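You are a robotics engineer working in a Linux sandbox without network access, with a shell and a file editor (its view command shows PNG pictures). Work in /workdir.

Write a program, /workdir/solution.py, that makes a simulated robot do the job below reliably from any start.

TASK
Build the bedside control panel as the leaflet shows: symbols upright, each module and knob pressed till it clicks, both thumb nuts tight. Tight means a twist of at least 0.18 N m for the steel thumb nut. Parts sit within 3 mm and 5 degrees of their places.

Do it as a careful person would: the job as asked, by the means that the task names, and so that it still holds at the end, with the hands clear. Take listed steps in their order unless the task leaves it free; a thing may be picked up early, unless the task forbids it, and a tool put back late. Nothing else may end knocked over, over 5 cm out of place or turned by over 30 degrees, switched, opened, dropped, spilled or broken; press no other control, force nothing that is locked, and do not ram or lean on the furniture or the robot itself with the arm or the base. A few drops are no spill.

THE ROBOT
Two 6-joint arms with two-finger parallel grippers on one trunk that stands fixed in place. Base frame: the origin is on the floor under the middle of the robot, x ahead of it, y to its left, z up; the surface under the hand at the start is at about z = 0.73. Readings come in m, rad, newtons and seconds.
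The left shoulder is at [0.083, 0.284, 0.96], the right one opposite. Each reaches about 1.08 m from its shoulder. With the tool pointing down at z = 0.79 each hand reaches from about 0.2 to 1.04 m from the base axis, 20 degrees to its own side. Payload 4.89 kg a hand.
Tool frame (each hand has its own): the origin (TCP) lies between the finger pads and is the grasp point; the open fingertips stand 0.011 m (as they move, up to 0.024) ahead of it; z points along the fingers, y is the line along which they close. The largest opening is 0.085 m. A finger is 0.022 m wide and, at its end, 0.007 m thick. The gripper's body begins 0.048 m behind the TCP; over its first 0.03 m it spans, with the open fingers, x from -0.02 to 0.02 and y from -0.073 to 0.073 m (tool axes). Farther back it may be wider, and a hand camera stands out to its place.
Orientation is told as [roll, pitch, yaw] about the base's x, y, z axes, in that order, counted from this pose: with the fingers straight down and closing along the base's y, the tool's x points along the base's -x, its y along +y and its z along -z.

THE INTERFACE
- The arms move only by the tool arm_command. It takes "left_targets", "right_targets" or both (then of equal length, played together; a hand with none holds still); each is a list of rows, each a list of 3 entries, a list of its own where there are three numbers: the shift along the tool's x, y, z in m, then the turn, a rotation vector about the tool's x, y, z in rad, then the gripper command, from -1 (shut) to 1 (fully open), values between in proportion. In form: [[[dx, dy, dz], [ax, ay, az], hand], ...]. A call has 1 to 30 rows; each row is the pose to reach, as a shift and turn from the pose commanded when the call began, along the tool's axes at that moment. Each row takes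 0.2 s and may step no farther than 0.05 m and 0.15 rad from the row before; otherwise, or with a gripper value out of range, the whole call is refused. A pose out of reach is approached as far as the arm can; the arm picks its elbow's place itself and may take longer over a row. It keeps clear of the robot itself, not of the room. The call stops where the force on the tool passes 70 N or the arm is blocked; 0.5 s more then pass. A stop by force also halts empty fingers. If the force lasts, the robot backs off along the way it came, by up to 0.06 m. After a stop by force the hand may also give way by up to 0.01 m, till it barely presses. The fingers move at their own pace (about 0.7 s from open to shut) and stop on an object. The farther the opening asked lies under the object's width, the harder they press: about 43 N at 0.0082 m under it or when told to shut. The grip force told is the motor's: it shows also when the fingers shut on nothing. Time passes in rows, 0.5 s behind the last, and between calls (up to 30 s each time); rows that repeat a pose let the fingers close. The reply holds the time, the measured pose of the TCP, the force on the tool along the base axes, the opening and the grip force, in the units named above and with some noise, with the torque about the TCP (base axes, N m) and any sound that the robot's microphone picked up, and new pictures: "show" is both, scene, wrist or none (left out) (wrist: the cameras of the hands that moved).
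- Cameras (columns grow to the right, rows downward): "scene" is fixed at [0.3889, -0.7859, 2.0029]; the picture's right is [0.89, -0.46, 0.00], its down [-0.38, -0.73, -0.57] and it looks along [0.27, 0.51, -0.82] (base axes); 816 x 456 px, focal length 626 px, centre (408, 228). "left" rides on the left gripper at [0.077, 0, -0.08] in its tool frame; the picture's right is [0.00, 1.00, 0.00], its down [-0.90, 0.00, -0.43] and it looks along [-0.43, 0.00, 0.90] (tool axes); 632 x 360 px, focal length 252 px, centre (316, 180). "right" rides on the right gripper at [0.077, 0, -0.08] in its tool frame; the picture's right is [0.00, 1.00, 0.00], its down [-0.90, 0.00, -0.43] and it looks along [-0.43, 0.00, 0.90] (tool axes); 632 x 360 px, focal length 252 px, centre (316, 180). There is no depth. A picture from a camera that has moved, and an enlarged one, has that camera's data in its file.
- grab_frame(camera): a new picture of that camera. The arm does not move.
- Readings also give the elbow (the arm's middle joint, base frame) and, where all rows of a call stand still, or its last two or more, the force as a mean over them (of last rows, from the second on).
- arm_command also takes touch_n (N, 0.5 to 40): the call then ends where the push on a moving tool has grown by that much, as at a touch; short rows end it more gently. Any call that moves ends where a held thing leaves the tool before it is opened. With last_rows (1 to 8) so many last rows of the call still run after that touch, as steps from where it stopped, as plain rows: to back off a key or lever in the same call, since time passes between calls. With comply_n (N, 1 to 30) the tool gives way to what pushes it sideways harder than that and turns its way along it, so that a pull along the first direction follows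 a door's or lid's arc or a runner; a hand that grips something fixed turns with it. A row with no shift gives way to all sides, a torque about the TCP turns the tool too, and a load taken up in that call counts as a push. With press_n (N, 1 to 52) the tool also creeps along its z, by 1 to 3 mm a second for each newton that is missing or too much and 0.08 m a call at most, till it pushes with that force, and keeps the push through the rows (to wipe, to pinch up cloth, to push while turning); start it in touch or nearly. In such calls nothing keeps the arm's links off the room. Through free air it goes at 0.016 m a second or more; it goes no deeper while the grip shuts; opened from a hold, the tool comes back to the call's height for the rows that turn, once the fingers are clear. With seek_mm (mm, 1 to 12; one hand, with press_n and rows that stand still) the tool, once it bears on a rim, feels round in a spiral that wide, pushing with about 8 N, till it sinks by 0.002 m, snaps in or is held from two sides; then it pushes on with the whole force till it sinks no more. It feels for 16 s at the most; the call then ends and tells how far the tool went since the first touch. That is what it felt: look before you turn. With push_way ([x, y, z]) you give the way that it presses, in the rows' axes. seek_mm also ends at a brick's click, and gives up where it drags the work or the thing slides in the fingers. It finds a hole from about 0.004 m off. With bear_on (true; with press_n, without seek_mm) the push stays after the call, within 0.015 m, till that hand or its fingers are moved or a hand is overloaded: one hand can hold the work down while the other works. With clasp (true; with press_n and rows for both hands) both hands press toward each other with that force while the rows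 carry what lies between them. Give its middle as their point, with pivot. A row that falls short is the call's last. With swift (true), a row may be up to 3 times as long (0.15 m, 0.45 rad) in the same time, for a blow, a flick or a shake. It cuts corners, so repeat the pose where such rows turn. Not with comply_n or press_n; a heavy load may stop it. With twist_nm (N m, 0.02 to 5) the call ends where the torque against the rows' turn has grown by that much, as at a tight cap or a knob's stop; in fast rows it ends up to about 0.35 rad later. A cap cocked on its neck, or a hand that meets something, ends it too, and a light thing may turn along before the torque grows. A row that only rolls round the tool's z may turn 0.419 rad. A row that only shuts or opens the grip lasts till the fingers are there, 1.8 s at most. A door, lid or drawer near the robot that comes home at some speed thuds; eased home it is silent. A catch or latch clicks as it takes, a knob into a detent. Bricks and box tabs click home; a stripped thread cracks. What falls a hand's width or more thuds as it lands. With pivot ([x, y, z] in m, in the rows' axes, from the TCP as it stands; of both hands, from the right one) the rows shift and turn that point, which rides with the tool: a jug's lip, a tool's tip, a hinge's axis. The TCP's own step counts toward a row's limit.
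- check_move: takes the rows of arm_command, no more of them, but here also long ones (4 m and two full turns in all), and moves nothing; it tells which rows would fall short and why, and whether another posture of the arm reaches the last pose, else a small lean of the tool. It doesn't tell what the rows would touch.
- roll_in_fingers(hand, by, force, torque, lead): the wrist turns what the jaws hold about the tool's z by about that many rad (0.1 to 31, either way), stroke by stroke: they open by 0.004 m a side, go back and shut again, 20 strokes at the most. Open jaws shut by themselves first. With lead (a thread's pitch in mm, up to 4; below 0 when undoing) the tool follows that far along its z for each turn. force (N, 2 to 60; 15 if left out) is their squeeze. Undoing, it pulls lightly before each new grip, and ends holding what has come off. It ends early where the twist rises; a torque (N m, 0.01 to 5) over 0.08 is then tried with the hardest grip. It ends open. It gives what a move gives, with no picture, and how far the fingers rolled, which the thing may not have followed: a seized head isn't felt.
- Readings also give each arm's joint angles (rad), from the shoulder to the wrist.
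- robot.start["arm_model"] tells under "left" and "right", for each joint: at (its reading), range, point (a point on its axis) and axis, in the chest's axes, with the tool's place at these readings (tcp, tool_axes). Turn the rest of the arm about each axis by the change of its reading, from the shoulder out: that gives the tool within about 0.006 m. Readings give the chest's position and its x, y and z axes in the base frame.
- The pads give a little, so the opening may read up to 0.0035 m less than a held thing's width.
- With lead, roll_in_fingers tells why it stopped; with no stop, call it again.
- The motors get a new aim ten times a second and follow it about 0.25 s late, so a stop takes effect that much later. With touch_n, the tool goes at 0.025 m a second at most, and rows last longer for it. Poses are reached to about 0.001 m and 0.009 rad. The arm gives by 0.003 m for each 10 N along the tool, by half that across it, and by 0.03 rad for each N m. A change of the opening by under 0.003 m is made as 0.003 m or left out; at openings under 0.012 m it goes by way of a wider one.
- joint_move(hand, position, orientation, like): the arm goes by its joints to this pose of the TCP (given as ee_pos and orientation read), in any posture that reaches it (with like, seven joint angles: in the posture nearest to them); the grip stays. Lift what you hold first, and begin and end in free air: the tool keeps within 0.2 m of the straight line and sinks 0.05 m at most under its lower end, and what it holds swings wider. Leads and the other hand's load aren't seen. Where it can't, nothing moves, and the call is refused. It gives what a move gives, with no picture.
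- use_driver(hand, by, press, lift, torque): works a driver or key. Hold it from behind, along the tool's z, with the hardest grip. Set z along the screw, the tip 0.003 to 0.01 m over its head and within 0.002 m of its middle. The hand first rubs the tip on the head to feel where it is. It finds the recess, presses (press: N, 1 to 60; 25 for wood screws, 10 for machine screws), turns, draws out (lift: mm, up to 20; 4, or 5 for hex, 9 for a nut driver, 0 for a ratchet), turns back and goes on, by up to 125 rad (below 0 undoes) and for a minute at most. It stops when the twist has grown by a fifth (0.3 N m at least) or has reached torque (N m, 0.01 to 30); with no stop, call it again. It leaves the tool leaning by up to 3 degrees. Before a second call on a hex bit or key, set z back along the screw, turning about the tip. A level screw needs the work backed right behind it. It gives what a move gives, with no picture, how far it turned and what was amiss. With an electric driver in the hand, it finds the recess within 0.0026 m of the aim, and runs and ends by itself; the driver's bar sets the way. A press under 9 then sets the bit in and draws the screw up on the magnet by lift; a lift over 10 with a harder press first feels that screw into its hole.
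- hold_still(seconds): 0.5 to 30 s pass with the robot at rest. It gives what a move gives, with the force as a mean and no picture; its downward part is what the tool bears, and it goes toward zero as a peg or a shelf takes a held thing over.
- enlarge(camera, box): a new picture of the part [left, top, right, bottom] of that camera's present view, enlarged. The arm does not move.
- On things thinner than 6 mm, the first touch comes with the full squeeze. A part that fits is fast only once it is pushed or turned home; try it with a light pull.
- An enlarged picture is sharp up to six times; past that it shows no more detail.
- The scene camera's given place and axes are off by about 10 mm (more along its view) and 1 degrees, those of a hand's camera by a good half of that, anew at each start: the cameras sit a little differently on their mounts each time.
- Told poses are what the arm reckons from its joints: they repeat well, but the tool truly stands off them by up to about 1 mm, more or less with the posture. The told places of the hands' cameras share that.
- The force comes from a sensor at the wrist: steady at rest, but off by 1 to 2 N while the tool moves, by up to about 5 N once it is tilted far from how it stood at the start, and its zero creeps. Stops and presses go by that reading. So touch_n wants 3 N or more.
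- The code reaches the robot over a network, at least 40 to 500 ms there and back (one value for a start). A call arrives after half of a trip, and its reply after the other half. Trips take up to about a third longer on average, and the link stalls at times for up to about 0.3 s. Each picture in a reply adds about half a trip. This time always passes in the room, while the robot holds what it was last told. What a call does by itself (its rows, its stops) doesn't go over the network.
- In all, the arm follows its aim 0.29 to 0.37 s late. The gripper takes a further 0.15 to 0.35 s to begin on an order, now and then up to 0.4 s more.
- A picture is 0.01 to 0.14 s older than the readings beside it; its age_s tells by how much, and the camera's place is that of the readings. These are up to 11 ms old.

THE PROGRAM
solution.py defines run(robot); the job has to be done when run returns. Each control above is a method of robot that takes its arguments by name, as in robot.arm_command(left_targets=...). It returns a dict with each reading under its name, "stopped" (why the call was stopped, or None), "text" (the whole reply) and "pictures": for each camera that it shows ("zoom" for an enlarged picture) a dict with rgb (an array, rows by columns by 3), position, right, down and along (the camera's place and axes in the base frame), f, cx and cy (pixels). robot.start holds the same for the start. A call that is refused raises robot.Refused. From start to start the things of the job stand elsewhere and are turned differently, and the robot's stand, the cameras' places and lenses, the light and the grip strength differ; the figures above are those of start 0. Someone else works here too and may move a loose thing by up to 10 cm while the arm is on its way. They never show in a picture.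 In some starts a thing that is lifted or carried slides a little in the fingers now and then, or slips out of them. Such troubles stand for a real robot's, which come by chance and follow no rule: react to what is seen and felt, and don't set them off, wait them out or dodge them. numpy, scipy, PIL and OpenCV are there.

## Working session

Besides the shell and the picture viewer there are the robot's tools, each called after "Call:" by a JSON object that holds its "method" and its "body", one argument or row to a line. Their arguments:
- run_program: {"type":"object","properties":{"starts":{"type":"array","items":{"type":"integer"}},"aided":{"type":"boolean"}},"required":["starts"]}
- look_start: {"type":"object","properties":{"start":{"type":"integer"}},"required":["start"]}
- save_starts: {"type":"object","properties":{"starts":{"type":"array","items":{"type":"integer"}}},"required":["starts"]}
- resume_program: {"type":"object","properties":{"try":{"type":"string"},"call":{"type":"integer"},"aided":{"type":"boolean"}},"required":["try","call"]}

Start 0 reads:
clock: 0.0
left_ee_pos: [0.6552, 0.3865, 1.0705]
left_orientation: [0.0, 0.0, 0.0]
left_ft_force: [0.0, 0.0, 0.0]
left_torque: [0.0, 0.0, 0.0]
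left_width: 0.0851
left_gripper_force: 0.1
left_joint angles: [-0.171, 0.222, 0.0, 1.506, 1.73, 1.571, -0.171]
left_elbow: [0.1541, 0.429, 1.3753]
right_ee_pos: [0.6694, -0.2869, 0.9867]
right_orientation: [0.0, 0.0, 0.0]
right_ft_force: [0.0, 0.0, 0.0]
right_torque: [0.0, 0.0, 0.0]
right_width: 0.0851
right_gripper_force: 0.2
right_joint angles: [-0.002, 0.337, 0.0, 1.578, 1.915, 1.571, -0.002]
right_elbow: [0.2, -0.4132, 1.3609]
chest position: [0.0002, 0.0001, 0.9599]
chest axes: [[1.0, -0.0002, 0.0], [0.0002, 1.0, 0.0], [0.0, 0.0, 1.0]]
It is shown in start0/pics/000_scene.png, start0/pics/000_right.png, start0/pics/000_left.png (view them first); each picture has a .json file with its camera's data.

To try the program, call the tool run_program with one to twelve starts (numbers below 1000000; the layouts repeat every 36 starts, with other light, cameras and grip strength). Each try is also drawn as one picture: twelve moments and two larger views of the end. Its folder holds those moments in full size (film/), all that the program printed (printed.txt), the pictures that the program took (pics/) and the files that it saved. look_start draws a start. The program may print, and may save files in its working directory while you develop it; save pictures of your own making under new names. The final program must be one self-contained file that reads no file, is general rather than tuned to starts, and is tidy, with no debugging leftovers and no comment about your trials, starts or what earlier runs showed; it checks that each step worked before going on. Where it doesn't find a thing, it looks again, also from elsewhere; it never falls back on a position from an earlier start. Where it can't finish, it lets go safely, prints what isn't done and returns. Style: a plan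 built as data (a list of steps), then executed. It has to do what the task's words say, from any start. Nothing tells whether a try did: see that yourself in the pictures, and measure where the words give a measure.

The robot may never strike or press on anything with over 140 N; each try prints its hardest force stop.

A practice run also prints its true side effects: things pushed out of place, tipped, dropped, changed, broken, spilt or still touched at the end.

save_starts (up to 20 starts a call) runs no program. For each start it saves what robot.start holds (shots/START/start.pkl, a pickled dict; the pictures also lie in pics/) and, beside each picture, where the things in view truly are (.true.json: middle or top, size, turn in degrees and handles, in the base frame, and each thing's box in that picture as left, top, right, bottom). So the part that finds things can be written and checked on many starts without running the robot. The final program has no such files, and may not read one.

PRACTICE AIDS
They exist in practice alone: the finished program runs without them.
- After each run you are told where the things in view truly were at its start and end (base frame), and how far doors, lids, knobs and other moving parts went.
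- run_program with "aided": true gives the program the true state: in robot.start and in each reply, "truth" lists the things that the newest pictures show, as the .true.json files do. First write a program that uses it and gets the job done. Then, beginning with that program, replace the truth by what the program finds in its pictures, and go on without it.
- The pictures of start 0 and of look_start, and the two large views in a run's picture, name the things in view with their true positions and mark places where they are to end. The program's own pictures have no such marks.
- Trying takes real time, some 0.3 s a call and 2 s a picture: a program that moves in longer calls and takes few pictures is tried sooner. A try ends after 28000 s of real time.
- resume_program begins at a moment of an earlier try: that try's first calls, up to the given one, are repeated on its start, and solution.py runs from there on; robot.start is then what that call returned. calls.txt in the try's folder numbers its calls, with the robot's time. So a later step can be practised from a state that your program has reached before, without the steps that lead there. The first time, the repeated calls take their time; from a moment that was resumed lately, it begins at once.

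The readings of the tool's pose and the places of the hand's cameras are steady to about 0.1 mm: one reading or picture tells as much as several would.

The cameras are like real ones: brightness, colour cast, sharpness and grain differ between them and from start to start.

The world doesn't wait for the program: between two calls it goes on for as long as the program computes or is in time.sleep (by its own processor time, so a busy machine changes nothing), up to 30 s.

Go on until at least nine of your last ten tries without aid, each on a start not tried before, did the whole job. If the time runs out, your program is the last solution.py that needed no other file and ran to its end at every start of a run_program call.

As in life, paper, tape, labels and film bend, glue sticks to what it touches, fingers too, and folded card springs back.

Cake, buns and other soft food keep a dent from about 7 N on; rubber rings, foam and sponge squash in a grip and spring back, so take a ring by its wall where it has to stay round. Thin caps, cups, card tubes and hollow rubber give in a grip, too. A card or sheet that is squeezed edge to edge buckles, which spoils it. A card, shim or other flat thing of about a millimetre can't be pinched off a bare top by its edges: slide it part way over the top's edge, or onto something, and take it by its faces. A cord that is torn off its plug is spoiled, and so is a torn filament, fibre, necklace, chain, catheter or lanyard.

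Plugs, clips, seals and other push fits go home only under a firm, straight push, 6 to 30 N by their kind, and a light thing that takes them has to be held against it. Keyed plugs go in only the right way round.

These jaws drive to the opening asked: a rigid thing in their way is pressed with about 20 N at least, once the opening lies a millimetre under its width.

```bash
cd /workdir; ls -laR . | head -50; for f in start0/pics/*.json; do echo $f; cat $f; echo; done; nproc; free -g
```

```text
.:
total 16
drwxr-xr-x  4 agent agent 4096 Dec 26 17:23 .
drwxr-xr-x 22 root  root  4096 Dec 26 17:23 ..
drwxr-xr-x  2 agent agent 4096 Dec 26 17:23 pics
drwxr-xr-x  3 agent agent 4096 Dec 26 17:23 start0

./pics:
total 8
drwxr-xr-x 2 agent agent 4096 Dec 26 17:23 .
drwxr-xr-x 4 agent agent 4096 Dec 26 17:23 ..

./start0:
total 12
drwxr-xr-x 3 agent agent 4096 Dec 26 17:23 .
drwxr-xr-x 4 agent agent 4096 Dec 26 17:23 ..
drwxr-xr-x 2 agent agent 4096 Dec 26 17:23 pics

./start0/pics:
total 1200
drwxr-xr-x 2 agent agent   4096 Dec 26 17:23 .
drwxr-xr-x 3 agent agent   4096 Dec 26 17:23 ..
-rw-r--r-- 1 agent agent    196 Jan  1  1970 000_left.json
-rw-r--r-- 1 agent agent 326829 Jan  1  1970 000_left.png
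-rw-r--r-- 1 agent agent    197 Jan  1  1970 000_right.json
-rw-r--r-- 1 agent agent 318029 Jan  1  1970 000_right.png
-rw-r--r-- 1 agent agent    198 Jan  1  1970 000_scene.json
-rw-r--r-- 1 agent agent 560529 Jan  1  1970 000_scene.png
start0/pics/000_left.json
{"position": [0.5778, 0.3865, 1.1501], "right": [-0.0011, 1.0, -0.0003], "down": [0.9025, 0.0011, 0.4305], "along": [0.4305, 0.0002, -0.9025], "f": 251.9, "cx": 316.0, "cy": 180.0, "age_s": 0.085}
start0/pics/000_right.json
{"position": [0.5923, -0.2867, 1.0659], "right": [-0.0006, 1.0, -0.0009], "down": [0.9029, 0.001, 0.4299], "along": [0.4299, -0.0004, -0.9029], "f": 251.9, "cx": 316.0, "cy": 180.0, "age_s": 0.068}
start0/pics/000_scene.json
{"position": [0.3889, -0.7859, 2.0029], "right": [0.8858, -0.4641, 0.0], "down": [-0.3802, -0.7258, -0.5733], "along": [0.266, 0.5078, -0.8193], "f": 626.4, "cx": 408.0, "cy": 228.0, "age_s": 0.096}
2
               total        used        free      shared  buff/cache   available
Mem:               3           0           3           0           0           3
Swap:              0           0           0
```

View /workdir/start0/pics/000_scene.png

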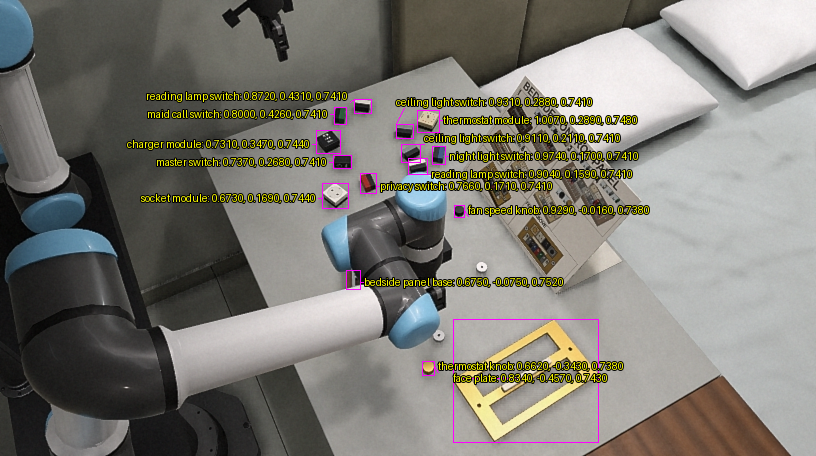

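View /workdir/start0/pics/000_right.png

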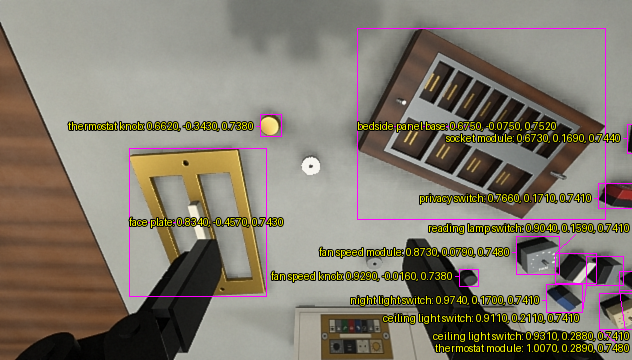

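View /workdir/start0/pics/000_left.png

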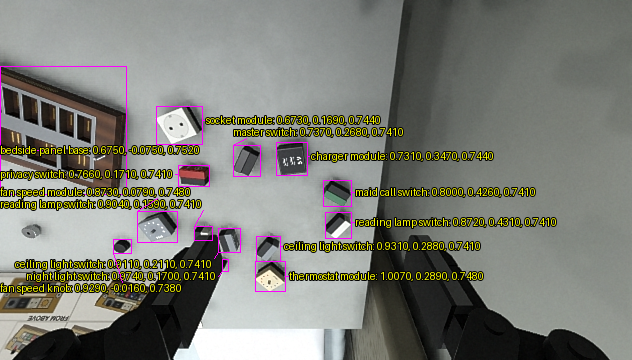

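Call:
{"method": "save_starts", "body": {
  "starts": [0,1,2,3,4,5,6,7,8,9,10,11,12,13,14,15,16,17,18,19]
}}

```text
shots/0: start.pkl, pics/000_scene.true.json, pics/000_right.true.json, pics/000_left.true.json
shots/1: start.pkl, pics/000_scene.true.json, pics/000_right.true.json, pics/000_left.true.json
shots/2: start.pkl, pics/000_scene.true.json, pics/000_right.true.json, pics/000_left.true.json
shots/3: start.pkl, pics/000_scene.true.json, pics/000_right.true.json, pics/000_left.true.json
shots/4: start.pkl, pics/000_scene.true.json, pics/000_right.true.json, pics/000_left.true.json
shots/5: start.pkl, pics/000_scene.true.json, pics/000_right.true.json, pics/000_left.true.json
shots/6: start.pkl, pics/000_scene.true.json, pics/000_right.true.json, pics/000_left.true.json
shots/7: start.pkl, pics/000_scene.true.json, pics/000_right.true.json, pics/000_left.true.json
shots/8: start.pkl, pics/000_scene.true.json, pics/000_right.true.json, pics/000_left.true.json
shots/9: start.pkl, pics/000_scene.true.json, pics/000_right.true.json, pics/000_left.true.json
shots/10: start.pkl, pics/000_scene.true.json, pics/000_right.true.json, pics/000_left.true.json
shots/11: start.pkl, pics/000_scene.true.json, pics/000_right.true.json, pics/000_left.true.json
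shots/12: start.pkl, pics/000_scene.true.json, pics/000_right.true.json, pics/000_left.true.json
shots/13: start.pkl, pics/000_scene.true.json, pics/000_right.true.json, pics/000_left.true.json
shots/14: start.pkl, pics/000_scene.true.json, pics/000_right.true.json, pics/000_left.true.json
shots/15: start.pkl, pics/000_scene.true.json, pics/000_right.true.json, pics/000_left.true.json
shots/16: start.pkl, pics/000_scene.true.json, pics/000_right.true.json, pics/000_left.true.json
shots/17: start.pkl, pics/000_scene.true.json, pics/000_right.true.json, pics/000_left.true.json
shots/18: start.pkl, pics/000_scene.true.json, pics/000_right.true.json, pics/000_left.true.json
shots/19: start.pkl, pics/000_scene.true.json, pics/000_right.true.json, pics/000_left.true.json
```

Call:
{"method": "look_start", "body": {
  "start": 1
}}

```text
clock: 0.0
left_ee_pos: [0.6125, 0.3235, 1.0226]
left_orientation: [0.0, 0.0, 0.0]
left_ft_force: [0.0, 0.0, 0.0]
left_torque: [0.0, 0.0, 0.0]
left_width: 0.0853
left_gripper_force: 0.1
left_joint angles: [-0.068, 0.164, 0.0, 1.703, 1.868, 1.571, -0.07]
left_elbow: [0.1302, 0.418, 1.3787]
right_ee_pos: [0.6379, -0.1927, 1.0611]
right_orientation: [-0.001, -0.002, 0.0]
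right_ft_force: [0.0, 0.0, 0.0]
right_torque: [0.0, 0.0, 0.0]
right_width: 0.0853
right_gripper_force: 0.0
right_joint angles: [0.159, 0.284, 0.0, 1.452, 1.738, 1.573, 0.157]
right_elbow: [0.1772, -0.3938, 1.3679]
chest position: [-0.0, -0.0001, 0.9601]
chest axes: [[1.0, -0.0002, 0.0], [0.0002, 1.0, 0.0], [0.0, 0.0, 1.0]]
pictures: runs/002_start1/pics/000_scene.png, runs/002_start1/pics/000_right.png, runs/002_start1/pics/000_left.png
```

Call:
{"method": "save_starts", "body": {
  "starts": [20,21,22,23,24,25,26,27,28,29,30,31,32,33,34,35]
}}

```text
shots/20: start.pkl, pics/000_scene.true.json, pics/000_right.true.json, pics/000_left.true.json
shots/21: start.pkl, pics/000_scene.true.json, pics/000_right.true.json, pics/000_left.true.json
shots/22: start.pkl, pics/000_scene.true.json, pics/000_right.true.json, pics/000_left.true.json
shots/23: start.pkl, pics/000_scene.true.json, pics/000_right.true.json, pics/000_left.true.json
shots/24: start.pkl, pics/000_scene.true.json, pics/000_right.true.json, pics/000_left.true.json
shots/25: start.pkl, pics/000_scene.true.json, pics/000_right.true.json, pics/000_left.true.json
shots/26: start.pkl, pics/000_scene.true.json, pics/000_right.true.json, pics/000_left.true.json
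shots/27: start.pkl, pics/000_scene.true.json, pics/000_right.true.json, pics/000_left.true.json
shots/28: start.pkl, pics/000_scene.true.json, pics/000_right.true.json, pics/000_left.true.json
shots/29: start.pkl, pics/000_scene.true.json, pics/000_right.true.json, pics/000_left.true.json
shots/30: start.pkl, pics/000_scene.true.json, pics/000_right.true.json, pics/000_left.true.json
shots/31: start.pkl, pics/000_scene.true.json, pics/000_right.true.json, pics/000_left.true.json
shots/32: start.pkl, pics/000_scene.true.json, pics/000_right.true.json, pics/000_left.true.json
shots/33: start.pkl, pics/000_scene.true.json, pics/000_right.true.json, pics/000_left.true.json
shots/34: start.pkl, pics/000_scene.true.json, pics/000_right.true.json, pics/000_left.true.json
shots/35: start.pkl, pics/000_scene.true.json, pics/000_right.true.json, pics/000_left.true.json
```

```bash
cd /workdir; ls shots/0 shots/0/pics; cat shots/0/pics/000_scene.true.json; echo; cat shots/0/pics/000_right.true.json; python3 -c "
import pickle
d=pickle.load(open('shots/0/start.pkl','rb'))
for k,v in d.items():
    if k!='pictures': print(k, v)
print({k:list(v.keys()) for k,v in d['pictures'].items()})
"; python3 -V; pip list 2>/dev/null
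```

```text
shots/0:
pics
start.pkl

shots/0/pics:
000_left.json
000_left.png
000_left.true.json
000_right.json
000_right.png
000_right.true.json
000_scene.json
000_scene.png
000_scene.true.json
{"time_s": 0.0, "things": [{"name": "bedside panel base", "centre": [0.675, -0.075, 0.752], "size": [0.27, 0.15, 0.045], "yaw": -113.0, "tilt": 0, "foot_top_z": [0.73, 0.775], "box": [346, 270, 360, 289]}, {"name": "face plate", "centre": [0.834, -0.457, 0.743], "size": [0.27, 0.15, 0.026], "yaw": 3.0, "tilt": 0, "foot_top_z": [0.73, 0.756], "box": [453, 319, 598, 442]}, {"name": "reading lamp switch", "centre": [0.904, 0.159, 0.741], "size": [0.022, 0.044, 0.028], "yaw": -101.0, "tilt": 90, "foot_top_z": [0.73, 0.752], "box": [408, 158, 427, 174]}, {"name": "ceiling light switch", "centre": [0.911, 0.211, 0.741], "size": [0.022, 0.044, 0.028], "yaw": -83.0, "tilt": 90, "foot_top_z": [0.73, 0.752], "box": [401, 144, 420, 162]}, {"name": "master switch", "centre": [0.737, 0.268, 0.741], "size": [0.022, 0.044, 0.028], "yaw": 61.0, "tilt": 90, "foot_top_z": [0.73, 0.752], "box": [333, 155, 351, 168]}, {"name": "night light switch", "centre": [0.974, 0.17, 0.741], "size": [0.022, 0.044, 0.028], "yaw": 143.0, "tilt": 90, "foot_top_z": [0.73, 0.752], "box": [432, 146, 445, 164]}, {"name": "privacy switch", "centre": [0.766, 0.171, 0.741], "size": [0.022, 0.044, 0.028], "yaw": -6.0, "tilt": 90, "foot_top_z": [0.73, 0.752], "box": [360, 173, 376, 193]}, {"name": "maid call switch", "centre": [0.8, 0.426, 0.741], "size": [0.022, 0.044, 0.028], "yaw": 149.0, "tilt": 90, "foot_top_z": [0.73, 0.752], "box": [334, 107, 346, 124]}, {"name": "ceiling light switch", "centre": [0.931, 0.288, 0.741], "size": [0.022, 0.044, 0.028], "yaw": -127.0, "tilt": 90, "foot_top_z": [0.73, 0.752], "box": [396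, 124, 413, 138]}, {"name": "reading lamp switch", "centre": [0.872, 0.431, 0.741], "size": [0.022, 0.044, 0.028], "yaw": -128.0, "tilt": 90, "foot_top_z": [0.73, 0.752], "box": [354, 99, 371, 113]}, {"name": "thermostat module", "centre": [1.007, 0.289, 0.748], "size": [0.048, 0.044, 0.037], "yaw": -142.0, "tilt": 0, "foot_top_z": [0.73, 0.767], "box": [417, 110, 439, 132]}, {"name": "thermostat knob", "centre": [0.662, -0.343, 0.738], "size": [0.026, 0.026, 0.016], "yaw": 170.0, "tilt": 0, "foot_top_z": [0.73, 0.746], "box": [422, 361, 434, 375]}, {"name": "socket module", "centre": [0.673, 0.169, 0.744], "size": [0.048, 0.044, 0.028], "yaw": 110.0, "tilt": 0, "foot_top_z": [0.73, 0.758], "box": [322, 183, 348, 208]}, {"name": "charger module", "centre": [0.731, 0.347, 0.744], "size": [0.048, 0.044, 0.028], "yaw": -173.0, "tilt": 0, "foot_top_z": [0.73, 0.758], "box": [316, 130, 340, 153]}, {"name": "fan speed module", "centre": [0.873, 0.079, 0.748], "size": [0.048, 0.044, 0.037], "yaw": 111.0, "tilt": 0, "foot_top_z": [0.73, 0.767]}, {"name": "fan speed knob", "centre": [0.929, -0.016, 0.738], "size": [0.026, 0.026, 0.016], "yaw": -107.0, "tilt": 0, "foot_top_z": [0.73, 0.746], "box": [454, 205, 464, 217]}]}
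{"time_s": 0.0, "things": [{"name": "bedside panel base", "centre": [0.675, -0.075, 0.752], "size": [0.27, 0.15, 0.045], "yaw": -113.0, "tilt": 0, "foot_top_z": [0.73, 0.775], "box": [357, 28, 605, 219]}, {"name": "face plate", "centre": [0.834, -0.457, 0.743], "size": [0.27, 0.15, 0.026], "yaw": 3.0, "tilt": 0, "foot_top_z": [0.73, 0.756], "box": [129, 148, 266, 296]}, {"name": "reading lamp switch", "centre": [0.904, 0.159, 0.741], "size": [0.022, 0.044, 0.028], "yaw": -101.0, "tilt": 90, "foot_top_z": [0.73, 0.752], "box": [555, 253, 596, 283]}, {"name": "ceiling light switch", "centre": [0.911, 0.211, 0.741], "size": [0.022, 0.044, 0.028], "yaw": -83.0, "tilt": 90, "foot_top_z": [0.73, 0.752], "box": [586, 256, 623, 285]}, {"name": "master switch", "centre": [0.737, 0.268, 0.741], "size": [0.022, 0.044, 0.028], "yaw": 61.0, "tilt": 90, "foot_top_z": [0.73, 0.752]}, {"name": "night light switch", "centre": [0.974, 0.17, 0.741], "size": [0.022, 0.044, 0.028], "yaw": 143.0, "tilt": 90, "foot_top_z": [0.73, 0.752], "box": [546, 284, 582, 312]}, {"name": "privacy switch", "centre": [0.766, 0.171, 0.741], "size": [0.022, 0.044, 0.028], "yaw": -6.0, "tilt": 90, "foot_top_z": [0.73, 0.752], "box": [598, 183, 632, 208]}, {"name": "maid call switch", "centre": [0.8, 0.426, 0.741], "size": [0.022, 0.044, 0.028], "yaw": 149.0, "tilt": 90, "foot_top_z": [0.73, 0.752]}, {"name": "ceiling light switch", "centre": [0.931, 0.288, 0.741], "size": [0.022, 0.044, 0.028], "yaw": -127.0, "tilt": 90, "foot_top_z": [0.73, 0.752], "box": [619, 271, 632, 290]}, {"name": "reading lamp switch", "centre": [0.872, 0.431, 0.741], "size": [0.022, 0.044, 0.028], "yaw": -128.0, "tilt": 90, "foot_top_z": [0.73, 0.752]}, {"name": "thermostat module", "centre": [1.007, 0.289, 0.748], "size": [0.048, 0.044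, 0.037], "yaw": -142.0, "tilt": 0, "foot_top_z": [0.73, 0.767], "box": [599, 293, 632, 329]}, {"name": "thermostat knob", "centre": [0.662, -0.343, 0.738], "size": [0.026, 0.026, 0.016], "yaw": 170.0, "tilt": 0, "foot_top_z": [0.73, 0.746], "box": [260, 114, 281, 136]}, {"name": "socket module", "centre": [0.673, 0.169, 0.744], "size": [0.048, 0.044, 0.028], "yaw": 110.0, "tilt": 0, "foot_top_z": [0.73, 0.758], "box": [627, 124, 632, 153]}, {"name": "charger module", "centre": [0.731, 0.347, 0.744], "size": [0.048, 0.044, 0.028], "yaw": -173.0, "tilt": 0, "foot_top_z": [0.73, 0.758]}, {"name": "fan speed module", "centre": [0.873, 0.079, 0.748], "size": [0.048, 0.044, 0.037], "yaw": 111.0, "tilt": 0, "foot_top_z": [0.73, 0.767], "box": [516, 236, 559, 274]}, {"name": "fan speed knob", "centre": [0.929, -0.016, 0.738], "size": [0.026, 0.026, 0.016], "yaw": -107.0, "tilt": 0, "foot_top_z": [0.73, 0.746], "box": [459, 269, 478, 286]}]}stopped None
text clock: 0.0
left_ee_pos: [0.6552, 0.3865, 1.0705]
left_orientation: [0.0, 0.0, 0.0]
left_ft_force: [0.0, 0.0, 0.0]
left_torque: [0.0, 0.0, 0.0]
left_width: 0.0851
left_gripper_force: 0.1
left_joint angles: [-0.171, 0.222, 0.0, 1.506, 1.73, 1.571, -0.171]
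left_elbow: [0.1541, 0.429, 1.3753]
right_ee_pos: [0.6694, -0.2869, 0.9867]
right_orientation: [0.0, 0.0, 0.0]
right_ft_force: [0.0, 0.0, 0.0]
right_torque: [0.0, 0.0, 0.0]
right_width: 0.0851
right_gripper_force: 0.2
right_joint angles: [-0.002, 0.337, 0.0, 1.578, 1.915, 1.571, -0.002]
right_elbow: [0.2, -0.4132, 1.3609]
chest position: [0.0002, 0.0001, 0.9599]
chest axes: [[1.0, -0.0002, 0.0], [0.0002, 1.0, 0.0], [0.0, 0.0, 1.0]]
clock 0.0
left_ee_pos [0.6552, 0.3865, 1.0705]
left_orientation [0.0, 0.0, 0.0]
left_ft_force [0.0, 0.0, 0.0]
left_torque [0.0, 0.0, 0.0]
left_width 0.0851
left_gripper_force 0.1
left_joint angles [-0.171, 0.222, 0.0, 1.506, 1.73, 1.571, -0.171]
left_elbow [0.1541, 0.429, 1.3753]
right_ee_pos [0.6694, -0.2869, 0.9867]
right_orientation [0.0, 0.0, 0.0]
right_ft_force [0.0, 0.0, 0.0]
right_torque [0.0, 0.0, 0.0]
right_width 0.0851
right_gripper_force 0.2
right_joint angles [-0.002, 0.337, 0.0, 1.578, 1.915, 1.571, -0.002]
right_elbow [0.2, -0.4132, 1.3609]
chest position [0.0002, 0.0001, 0.9599]
chest axes [[1.0, -0.0002, 0.0], [0.0002, 1.0, 0.0], [0.0, 0.0, 1.0]]
arm_model {'left': {'at': [-0.17069, 0.22235, 0.0, 1.50709, 1.72927, 1.57097, -0.17069], 'range': [[-2.96706, 2.96706], [-1.65806, 1.95477], [0.0, 0.0], [0.03491, 2.86234], [-1.15192, 4.76475], [-2.96706, 2.96706], [-3.05433, 3.05433]], 'point': [[0.06, 0.42, 0.0], [0.0834, 0.284, 0.0], [0.0834, 0.284, 0.0], [0.1536, 0.429, 0.4145], [0.535, 0.4948, 0.3526], [0.5566, 0.3696, 0.3526], [0.6551, 0.3866, 0.2526]], 'axis': [[0.0, 0.0, -1.0], [-0.1699, 0.9855, 0.0], [0.0, 0.0, 0.0], [-0.1699, 0.9855, 0.0], [0.1699, -0.9855, 0.0], [0.9855, 0.1699, -0.0001], [0.0001, -0.0001, 1.0]], 'slides': [False, False, False, False, False, False, False], 'tcp': [0.6551, 0.3867, 0.1106], 'tool_axes': [[-1.0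, 0.0, 0.0001], [0.0, 1.0, 0.0001], [-0.0001, 0.0001, -1.0]]}, 'right': {'at': [-0.0014, 0.33685, 0.0, 1.5783, 1.91445, 1.57097, -0.00105], 'range': [[-2.96706, 2.96706], [-1.65806, 1.95477], [0.0, 0.0], [0.03491, 2.86234], [-1.15192, 4.76475], [-2.96706, 2.96706], [-3.05433, 3.05433]], 'point': [[0.06, -0.42, 0.0], [0.0602, -0.282, 0.0], [0.0602, -0.282, 0.0], [0.2005, -0.4132, 0.4011], [0.5695, -0.4137, 0.2688], [0.5696, -0.2867, 0.2688], [0.6696, -0.2868, 0.1687]], 'axis': [[0.0, 0.0, 1.0], [0.0013, 1.0, 0.0], [0.0, 0.0, 0.0], [0.0013, 1.0, 0.0], [-0.0013, -1.0, 0.0], [-1.0, 0.0013, 0.0006], [-0.0006, -0.0003, -1.0]], 'slides': [False, False, False, False, False, False, False], 'tcp': [0.6695, -0.2869, 0.0267], 'tool_axes': [[-1.0, 0.0003, 0.0006], [0.0003, 1.0, -0.0003], [-0.0006, -0.0003, -1.0]]}}
{'scene': ['position', 'right', 'down', 'along', 'f', 'cx', 'cy', 'age_s', 'rgb'], 'right': ['position', 'right', 'down', 'along', 'f', 'cx', 'cy', 'age_s', 'rgb'], 'left': ['position', 'right', 'down', 'along', 'f', 'cx', 'cy', 'age_s', 'rgb']}
Python 3.13.15
```

View /workdir/runs/002_start1/pics/000_scene.png

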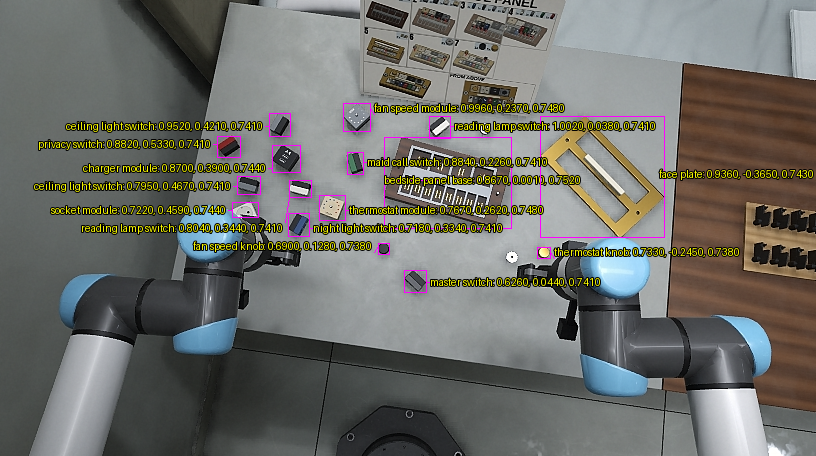

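```bash
cd /workdir; mkdir -p v; cat > sheet.py <<'E'
import pickle, numpy as np, cv2, sys
def load(s): return pickle.load(open(f'shots/{s}/start.pkl','rb'))
for g in range(6):
    ims=[]
    for s in range(g*6,g*6+6):
        im=load(s)['pictures']['scene']['rgb'][:,:,::-1].copy()
        cv2.putText(im,str(s),(10,30),0,1,(0,255,255),2)
        ims.append(im)
    cv2.imwrite(f'v/scenes{g}.png',np.vstack([np.hstack(ims[i:i+2]) for i in (0,2,4)]))
E
python3 sheet.py; python3 -c "
import cv2, scipy, numpy, PIL; print(cv2.__version__, scipy.__version__, numpy.__version__, PIL.__version__)"; python3 -c "import matplotlib"; python3 -c "import torch"; python3 -c "import sklearn"; python3 -c "import mujoco"; which gcc g++ cc
```

```text
4.12.0 1.16.1 2.3.5 12.3.0Traceback (most recent call last):
  File "<string>", line 1, in <module>
    import matplotlib
ModuleNotFoundError: No module named 'matplotlib'
Traceback (most recent call last):
  File "<string>", line 1, in <module>
    import torch
ModuleNotFoundError: No module named 'torch'
Traceback (most recent call last):
  File "<string>", line 1, in <module>
    import sklearn
ModuleNotFoundError: No module named 'sklearn'
which: no gcc in (/usr/local/sbin:/usr/local/bin:/usr/sbin:/usr/bin:/sbin:/bin)
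which: no g++ in (/usr/local/sbin:/usr/local/bin:/usr/sbin:/usr/bin:/sbin:/bin)
which: no cc in (/usr/local/sbin:/usr/local/bin:/usr/sbin:/usr/bin:/sbin:/bin)
```

View /workdir/v/scenes0.png

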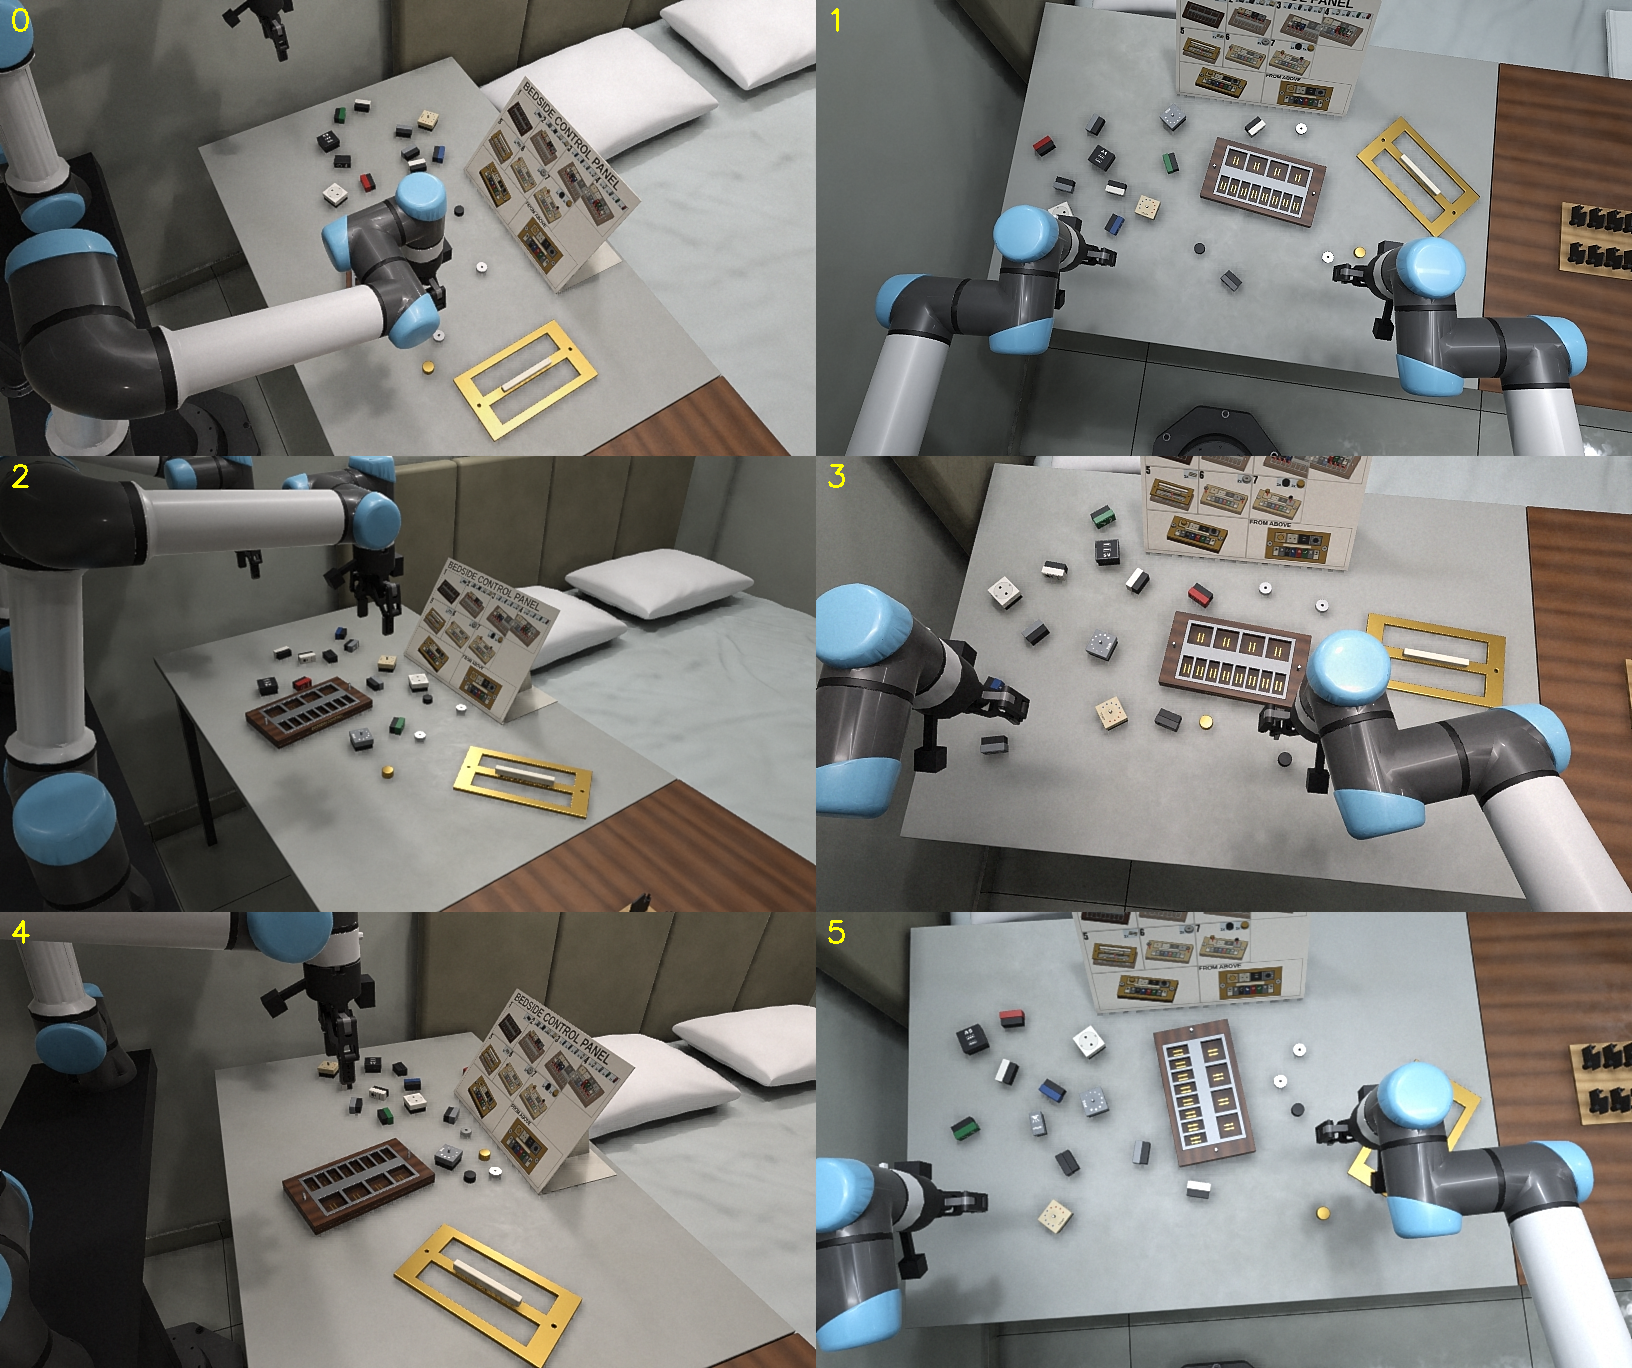

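```bash
cd /workdir; cat > tab.py <<'E'
import json, numpy as np, pickle
def truth(s):
    out={}
    for c in ('scene','left','right'):
        for t in json.load(open(f'shots/{s}/pics/000_{c}.true.json'))['things']:
            out[(t['name'],tuple(t['centre']))]=t
    return list(out.values())
if __name__=='__main__':
    allp={}
    for s in range(36):
        T=truth(s)
        d=pickle.load(open(f'shots/{s}/start.pkl','rb'))
        b=[t for t in T if 'base' in t['name']]
        p=[t for t in T if 'plate' in t['name']]
        print(s,len(T),'base',[(t['centre'],t['yaw']) for t in b],'plate',[(t['centre'][:2],t['yaw'],t['tilt']) for t in p],'tilts',''.join(str(int(t['tilt']//90)) for t in T if 'switch' in t['name']),''.join(str(int(t['tilt']//90)) for t in T if 'module' in t['name']),''.join(str(int(t['tilt']//90)) for t in T if 'knob' in t['name']), 'cam',np.round(d['pictures']['scene']['position'],2), d['pictures']['left']['f'], d['pictures']['right']['f'], d['chest position'][2])
        for t in T: allp.setdefault(t['name'],[]).append(t['centre'])
    for k,v in allp.items():
        v=np.array(v); print(k,len(v),v.min(0),v.max(0))
E
python3 tab.py
```

```text
0 16 base [([0.675, -0.075, 0.752], -113.0)] plate [([0.834, -0.457], 3.0, 0)] tilts 11111111 0000 00 cam [ 0.39 -0.79  2.  ] 251.9 251.9 0.9599
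1 16 base [([0.867, 0.001, 0.752], -98.0)] plate [([0.936, -0.365], -130.0, 0)] tilts 11111111 0000 00 cam [0.55 0.05 2.  ] 251.9 251.9 0.9601
2 16 base [([0.605, -0.001, 0.752], 8.0)] plate [([0.871, -0.474], 128.0, 0)] tilts 11111111 0000 00 cam [ 0.09 -1.2   1.6 ] 251.9 251.9 0.96
3 16 base [([0.745, -0.009, 0.752], -96.0)] plate [([0.785, -0.391], 84.0, 0)] tilts 11111111 0000 00 cam [ 0.35 -0.02  1.84] 251.9 251.9 0.96
4 16 base [([0.565, -0.102, 0.752], -166.0)] plate [([0.692, -0.415], 122.0, 0)] tilts 11111111 0000 00 cam [ 0.39 -0.87  1.42] 251.9 251.9 0.9601
5 16 base [([0.87, -0.023, 0.752], -172.0)] plate [([0.759, -0.43], -36.0, 0)] tilts 11111101 0000 00 cam [ 0.59 -0.02  1.9 ] 251.9 251.9 0.9598
6 16 base [([0.6, -0.112, 0.752], -99.0)] plate [([0.717, -0.453], -166.0, 0)] tilts 11111111 0000 00 cam [ 0.32 -0.87  1.47] 251.9 251.9 0.96
7 16 base [([0.659, -0.102, 0.752], 126.0)] plate [([0.734, -0.452], -171.0, 0)] tilts 11111111 0000 00 cam [0.52 0.1  1.87] 251.9 251.9 0.9603
8 16 base [([0.624, 0.02, 0.752], 3.0)] plate [([0.837, -0.441], -29.0, 0)] tilts 11111111 0000 00 cam [ 0.23 -0.97  1.16] 251.9 251.9 0.96
9 16 base [([0.727, -0.053, 0.752], -96.0)] plate [([0.686, -0.513], 46.0, 0)] tilts 11111111 0000 00 cam [ 0.39 -0.82  1.6 ] 251.9 251.9 0.9601
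10 16 base [([0.786, -0.102, 0.752], -83.0)] plate [([0.821, -0.45], 161.0, 0)] tilts 11111111 0000 00 cam [ 0.51 -0.67  1.68] 251.9 251.9 0.9599
11 16 base [([0.782, -0.018, 0.752], -90.0)] plate [([0.866, -0.41], 64.0, 0)] tilts 11111111 0000 00 cam [0.54 0.21 1.89] 251.9 251.9 0.96
12 16 base [([0.782, -0.068, 0.752], -90.0)] plate [([0.865, -0.469], 177.0, 0)] tilts 11111111 0000 00 cam [ 0.23 -0.07  2.18] 251.9 251.9 0.9601
13 16 base [([0.629, -0.081, 0.752], -49.0)] plate [([0.522, -0.429], -172.0, 0)] tilts 11111111 0000 00 cam [0.23 0.06 1.8 ] 251.9 251.9 0.9599
14 16 base [([0.534, -0.025, 0.752], 173.0)] plate [([0.577, -0.404], -115.0, 0)] tilts 11111111 0000 00 cam [0.16 0.37 1.71] 251.9 251.9 0.9601
15 16 base [([0.62, -0.01, 0.752], -2.0)] plate [([0.621, -0.387], 172.0, 0)] tilts 11111111 0000 00 cam [0.26 0.09 1.81] 251.9 251.9 0.9601
16 16 base [([0.64, -0.066, 0.752], 42.0)] plate [([0.799, -0.425], 166.0, 0)] tilts 11111111 0000 00 cam [ 0.43 -0.79  1.48] 251.9 251.9 0.96
17 16 base [([0.732, -0.067, 0.752], -90.0)] plate [([0.782, -0.43], -132.0, 0)] tilts 11110111 0000 00 cam [ 0.25 -0.23  2.18] 251.9 251.9 0.9599
18 16 base [([0.563, -0.084, 0.752], -90.0)] plate [([0.697, -0.465], 157.0, 0)] tilts 11111111 0000 00 cam [ 0.01 -0.83  1.47] 251.9 251.9 0.9599
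19 16 base [([0.785, -0.06, 0.752], -89.0)] plate [([0.665, -0.437], -171.0, 0)] tilts 11111111 0000 00 cam [ 0.54 -0.82  1.43] 251.9 251.9 0.96
20 16 base [([0.682, -0.068, 0.752], -90.0)] plate [([0.903, -0.459], -54.0, 0)] tilts 11111111 0000 00 cam [ 0.17 -0.77  2.1 ] 251.9 251.9 0.96
21 16 base [([0.534, -0.058, 0.752], 6.0)] plate [([0.664, -0.469], -29.0, 0)] tilts 11111111 0000 00 cam [ 0.26 -0.94  1.48] 251.9 251.9 0.96
22 16 base [([0.682, -0.068, 0.752], -90.0)] plate [([0.734, -0.472], -34.0, 0)] tilts 11111111 0000 00 cam [ 0.09 -0.11  2.2 ] 251.9 251.9 0.9599
23 16 base [([0.679, 0.017, 0.752], 96.0)] plate [([0.669, -0.391], 19.0, 0)] tilts 11111111 0000 00 cam [0.45 0.52 1.69] 251.9 251.9 0.96
24 16 base [([0.782, -0.068, 0.752], -90.0)] plate [([0.828, -0.43], -74.0, 0)] tilts 11111111 0000 00 cam [ 0.5  -0.93  1.46] 251.9 251.9 0.96
25 16 base [([0.682, -0.068, 0.752], -90.0)] plate [([0.721, -0.471], -148.0, 0)] tilts 11111111 0000 00 cam [ 0.3  -0.8   1.56] 251.9 251.9 0.9599
26 16 base [([0.723, -0.077, 0.752], 179.0)] plate [([0.823, -0.387], -172.0, 0)] tilts 11111111 0000 00 cam [ 0.46 -0.82  1.39] 251.9 251.9 0.96
27 16 base [([0.605, -0.061, 0.752], 87.0)] plate [([0.772, -0.436], -165.0, 0)] tilts 11111111 0000 00 cam [ 0.32 -0.73  1.54] 251.9 251.9 0.9601
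28 16 base [([0.745, -0.089, 0.752], 94.0)] plate [([0.619, -0.463], -141.0, 0)] tilts 11111111 0000 00 cam [0.2  0.38 1.7 ] 251.9 251.9 0.9599
29 16 base [([0.571, 0.004, 0.752], -57.0)] plate [([0.903, -0.344], -166.0, 0)] tilts 11111111 0000 00 cam [ 0.46 -0.56  1.75] 251.9 251.9 0.96
30 16 base [([0.676, 0.002, 0.752], -32.0)] plate [([0.886, -0.438], 82.0, 0)] tilts 11111111 0000 00 cam [ 0.48 -0.91  1.51] 251.9 251.9 0.96
31 16 base [([0.645, -0.073, 0.752], 179.0)] plate [([0.813, -0.462], -147.0, 0)] tilts 11111111 0000 00 cam [ 0.18 -0.85  1.48] 251.9 251.9 0.9601
32 16 base [([0.781, -0.121, 0.752], -4.0)] plate [([0.617, -0.468], -55.0, 0)] tilts 11111111 0000 00 cam [ 0.51 -0.88  1.55] 251.9 251.9 0.9601
33 16 base [([0.671, -0.083, 0.752], -87.0)] plate [([0.839, -0.392], -3.0, 0)] tilts 11111111 0000 00 cam [0.4  0.28 1.86] 251.9 251.9 0.9599
34 16 base [([0.678, -0.077, 0.752], -94.0)] plate [([0.879, -0.424], 1.0, 0)] tilts 11111111 0000 00 cam [0.29 0.47 1.76] 251.9 251.9 0.9601
35 16 base [([0.768, -0.074, 0.752], 173.0)] plate [([0.758, -0.439], -180.0, 0)] tilts 11111111 0000 00 cam [0.52 0.1  1.81] 251.9 251.9 0.9601
bedside panel base 36 [ 0.534 -0.121  0.752] [0.87  0.02  0.752]
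face plate 36 [ 0.522 -0.513  0.743] [ 0.936 -0.344  0.743]
reading lamp switch 72 [ 0.435 -0.172  0.741] [1.002 0.432 0.741]
ceiling light switch 72 [ 0.371 -0.229  0.741] [1.094 0.472 0.744]
master switch 36 [0.556 0.044 0.741] [1.021 0.466 0.741]
night light switch 36 [ 0.472 -0.131  0.741] [1.027 0.513 0.741]
privacy switch 36 [ 0.541 -0.201  0.741] [1.045 0.533 0.744]
maid call switch 36 [ 0.409 -0.169  0.741] [1.039 0.447 0.741]
thermostat module 36 [0.351 0.077 0.748] [1.058 0.469 0.748]
thermostat knob 36 [ 0.417 -0.343  0.738] [0.962 0.035 0.738]
socket module 36 [ 0.5   -0.189  0.744] [1.067 0.462 0.744]
charger module 36 [0.511 0.009 0.744] [1.051 0.424 0.744]
fan speed module 36 [ 0.605 -0.25   0.748] [1.049 0.321 0.748]
fan speed knob 36 [ 0.378 -0.344  0.738] [0.971 0.128 0.738]
```

```bash
cd /workdir; cat > solution.py <<'E'
import numpy as np, cv2
def run(robot):
    r=robot.enlarge(camera='scene', box=[350,0,570,123])
    print(r['text'])
    r=robot.enlarge(camera='scene', box=[375,120,525,230])
    print({k:v for k,v in r['pictures']['zoom'].items() if k!='rgb'}, r['pictures']['zoom']['rgb'].shape)
    r=robot.enlarge(camera='right', box=[200,100,300,200])
    print({k:v for k,v in r['pictures']['zoom'].items() if k!='rgb'}, r['pictures']['zoom']['rgb'].shape)
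    r=robot.enlarge(camera='right', box=[0,0,632,360])
    print({k:v for k,v in r['pictures']['zoom'].items() if k!='rgb'}, r['pictures']['zoom']['rgb'].shape)
    r=robot.enlarge(camera='right', box=[0,0,316,180])
    print({k:v for k,v in r['pictures']['zoom'].items() if k!='rgb'}, r['pictures']['zoom']['rgb'].shape)
    print(r.keys())
    print(dir(robot))
    r=robot.joint_move(hand='right', position=[0.85,-0.02,1.0], orientation=[0,-0.9,0])
    print(r['text'])
    r=robot.grab_frame(camera='right')
    print(r['text'])
    r=robot.enlarge(camera='right', box=[158,0,474,180])
    r=robot.grab_frame(camera='scene')
E
```

```text
(no output)
```

Call:
{"method": "run_program", "body": {
  "starts": [1]
}}

```text
start 1: the program ran to its end; ended at 8 s after 9 calls; force stops 0; side effects: none; picture: runs/004_start1/film.png
truly, at the start (base frame, m): bedside panel base middle [0.867, 0.001, 0.752], turned -98.0 degrees; face plate middle [0.936, -0.365, 0.743], turned -130.0 degrees; reading lamp switch middle [1.002, 0.038, 0.741], turned 48.0 degrees; ceiling light switch middle [0.795, 0.467, 0.741], turned -7.0 degrees; master switch middle [0.626, 0.044, 0.741], turned -35.0 degrees; night light switch middle [0.718, 0.334, 0.741], turned 71.0 degrees; privacy switch middle [0.882, 0.533, 0.741], turned -137.0 degrees; maid call switch middle [0.884, 0.226, 0.741], turned -65.0 degrees; ceiling light switch middle [0.952, 0.421, 0.741], turned -110.0 degrees; reading lamp switch middle [0.804, 0.344, 0.741], turned -7.0 degrees; thermostat module middle [0.767, 0.262, 0.748], turned -103.0 degrees; thermostat knob middle [0.733, -0.245, 0.738], turned -15.0 degrees; socket module middle [0.722, 0.459, 0.744], turned 123.0 degrees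; charger module middle [0.87, 0.39, 0.744], turned 66.0 degrees; fan speed module middle [0.996, 0.237, 0.748], turned 143.0 degrees; fan speed knob middle [0.69, 0.128, 0.738], turned -167.0 degrees
truly, at the end (base frame, m): bedside panel base middle [0.867, 0.001, 0.752], turned -98.0 degrees; face plate middle [0.936, -0.365, 0.743], turned -130.0 degrees; reading lamp switch middle [1.002, 0.038, 0.741], turned 48.0 degrees; ceiling light switch middle [0.795, 0.467, 0.741], turned -7.0 degrees; master switch middle [0.626, 0.044, 0.741], turned -35.0 degrees; night light switch middle [0.718, 0.334, 0.741], turned 71.0 degrees; privacy switch middle [0.882, 0.533, 0.741], turned -137.0 degrees; maid call switch middle [0.884, 0.226, 0.741], turned -65.0 degrees; ceiling light switch middle [0.952, 0.421, 0.741], turned -110.0 degrees; reading lamp switch middle [0.804, 0.344, 0.741], turned -7.0 degrees; thermostat module middle [0.767, 0.262, 0.748], turned -103.0 degrees; socket module middle [0.722, 0.459, 0.744], turned 123.0 degrees; charger module middle [0.87, 0.39, 0.744], turned 66.0 degrees; fan speed module middle [0.996, 0.237, 0.748], turned 143.0 degrees; fan speed knob middle [0.69, 0.128, 0.738], turned -167.0 degrees; steel thumb nut middle [1.013, -0.073, 0.737], turned 91.0 degrees
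3.71 times; it has an f, cx and cy of its own
{'position': array([0.5468, 0.0486, 1.9967]), 'right': array([ 0.124 , -0.9923,  0.    ]), 'down': array([-0.9795, -0.1224, -0.1599]), 'along': array([ 0.1587,  0.0198, -0.9871]), 'f': 2261.6, 'cx': 233.9, 'cy': 447.7, 'age_s': 0.031} (456, 816, 3)
{'position': array([ 0.5612, -0.1929,  1.1398]), 'right': array([-0.0025,  1.    , -0.0011]), 'down': array([0.9022, 0.0026, 0.4312]), 'along': array([ 4.312e-01,  1.000e-04, -9.022e-01]), 'f': 907.0, 'cx': 553.6, 'cy': 288.0, 'age_s': 0.035} (360, 632, 3)
{'position': array([ 0.5612, -0.1929,  1.1397]), 'right': array([-0.0024,  1.    , -0.0011]), 'down': array([0.9022, 0.0026, 0.4312]), 'along': array([ 4.312e-01,  1.000e-04, -9.022e-01]), 'f': 251.9, 'cx': 316.0, 'cy': 180.0, 'age_s': 0.035} (360, 632, 3)
{'position': array([ 0.5612, -0.1929,  1.1398]), 'right': array([-0.0024,  1.    , -0.0011]), 'down': array([0.9022, 0.0026, 0.4312]), 'along': array([ 4.312e-01,  1.000e-04, -9.022e-01]), 'f': 503.9, 'cx': 632.0, 'cy': 360.0, 'age_s': 0.034} (360, 632, 3)
dict_keys(['stopped', 'text', '2.00 times; it has an f, cx and cy of its own', 'pictures'])
['Refused', '__class__', '__delattr__', '__dict__', '__dir__', '__doc__', '__eq__', '__firstlineno__', '__format__', '__ge__', '__getattr__', '__getattribute__', '__getstate__', '__gt__', '__hash__', '__init__', '__init_subclass__', '__le__', '__lt__', '__module__', '__ne__', '__new__', '__reduce__', '__reduce_ex__', '__repr__', '__setattr__', '__sizeof__', '__static_attributes__', '__str__', '__subclasshook__', '__weakref__', '_answer', '_n', 'start']
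clock: 5.7
left_ee_pos: [0.6125, 0.3238, 1.0226]
left_orientation: [0.0, 0.0, 0.0]
left_ft_force: [0.2, -0.1, -0.2]
left_torque: [0.02, 0.02, 0.01]
left_width: 0.0853
left_gripper_force: 0.1
left_joint angles: [-0.068, 0.164, 0.0, 1.703, 1.868, 1.571, -0.07]
left_elbow: [0.1302, 0.418, 1.3787]
right_ee_pos: [0.8498, -0.0195, 1.0001]
right_orientation: [-0.007, -0.895, 0.005]
right_ft_force: [0.6, -1.8, 2.3]
right_torque: [0.17, 0.33, 0.33]
right_width: 0.0853
right_gripper_force: 0.1
right_joint angles: [0.401, 0.78, 0.0, 1.285, 2.92, 1.883, 0.257]
right_elbow: [0.3329, -0.2961, 1.2619]
chest position: [-0.0, 0.0, 0.9601]
chest axes: [[1.0, 0.0001, 0.0], [-0.0001, 1.0, -0.0001], [0.0, 0.0001, 1.0]]
taken
```

```bash
cd /workdir; ls -R runs/004_start1; cat runs/004_start1/calls.txt
```

```text
runs/004_start1:
calls.txt
film
film.png
pics
printed.txt
solution.py

runs/004_start1/film:
00_0s.png
01_0s.png
02_6s.png
03_6s.png
04_6s.png
05_6s.png
06_7s.png
07_7s.png
08_7s.png
09_7s.png
10_8s.png
11_8s.png

runs/004_start1/pics:
000_left.json
000_left.png
000_right.json
000_right.png
000_scene.json
000_scene.png
001_zoom.json
001_zoom.png
002_zoom.json
002_zoom.png
003_zoom.json
003_zoom.png
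004_zoom.json
004_zoom.png
005_zoom.json
005_zoom.png
008_right.json
008_right.png
009_zoom.json
009_zoom.png
010_scene.json
010_scene.png
1 0.2 s enlarge
2 0.9 s enlarge
3 1.6 s enlarge
4 2.2 s enlarge
5 2.9 s enlarge
6 5.7 s joint_move
7 6.2 s grab_frame
8 6.8 s enlarge
9 7.4 s grab_frame
```

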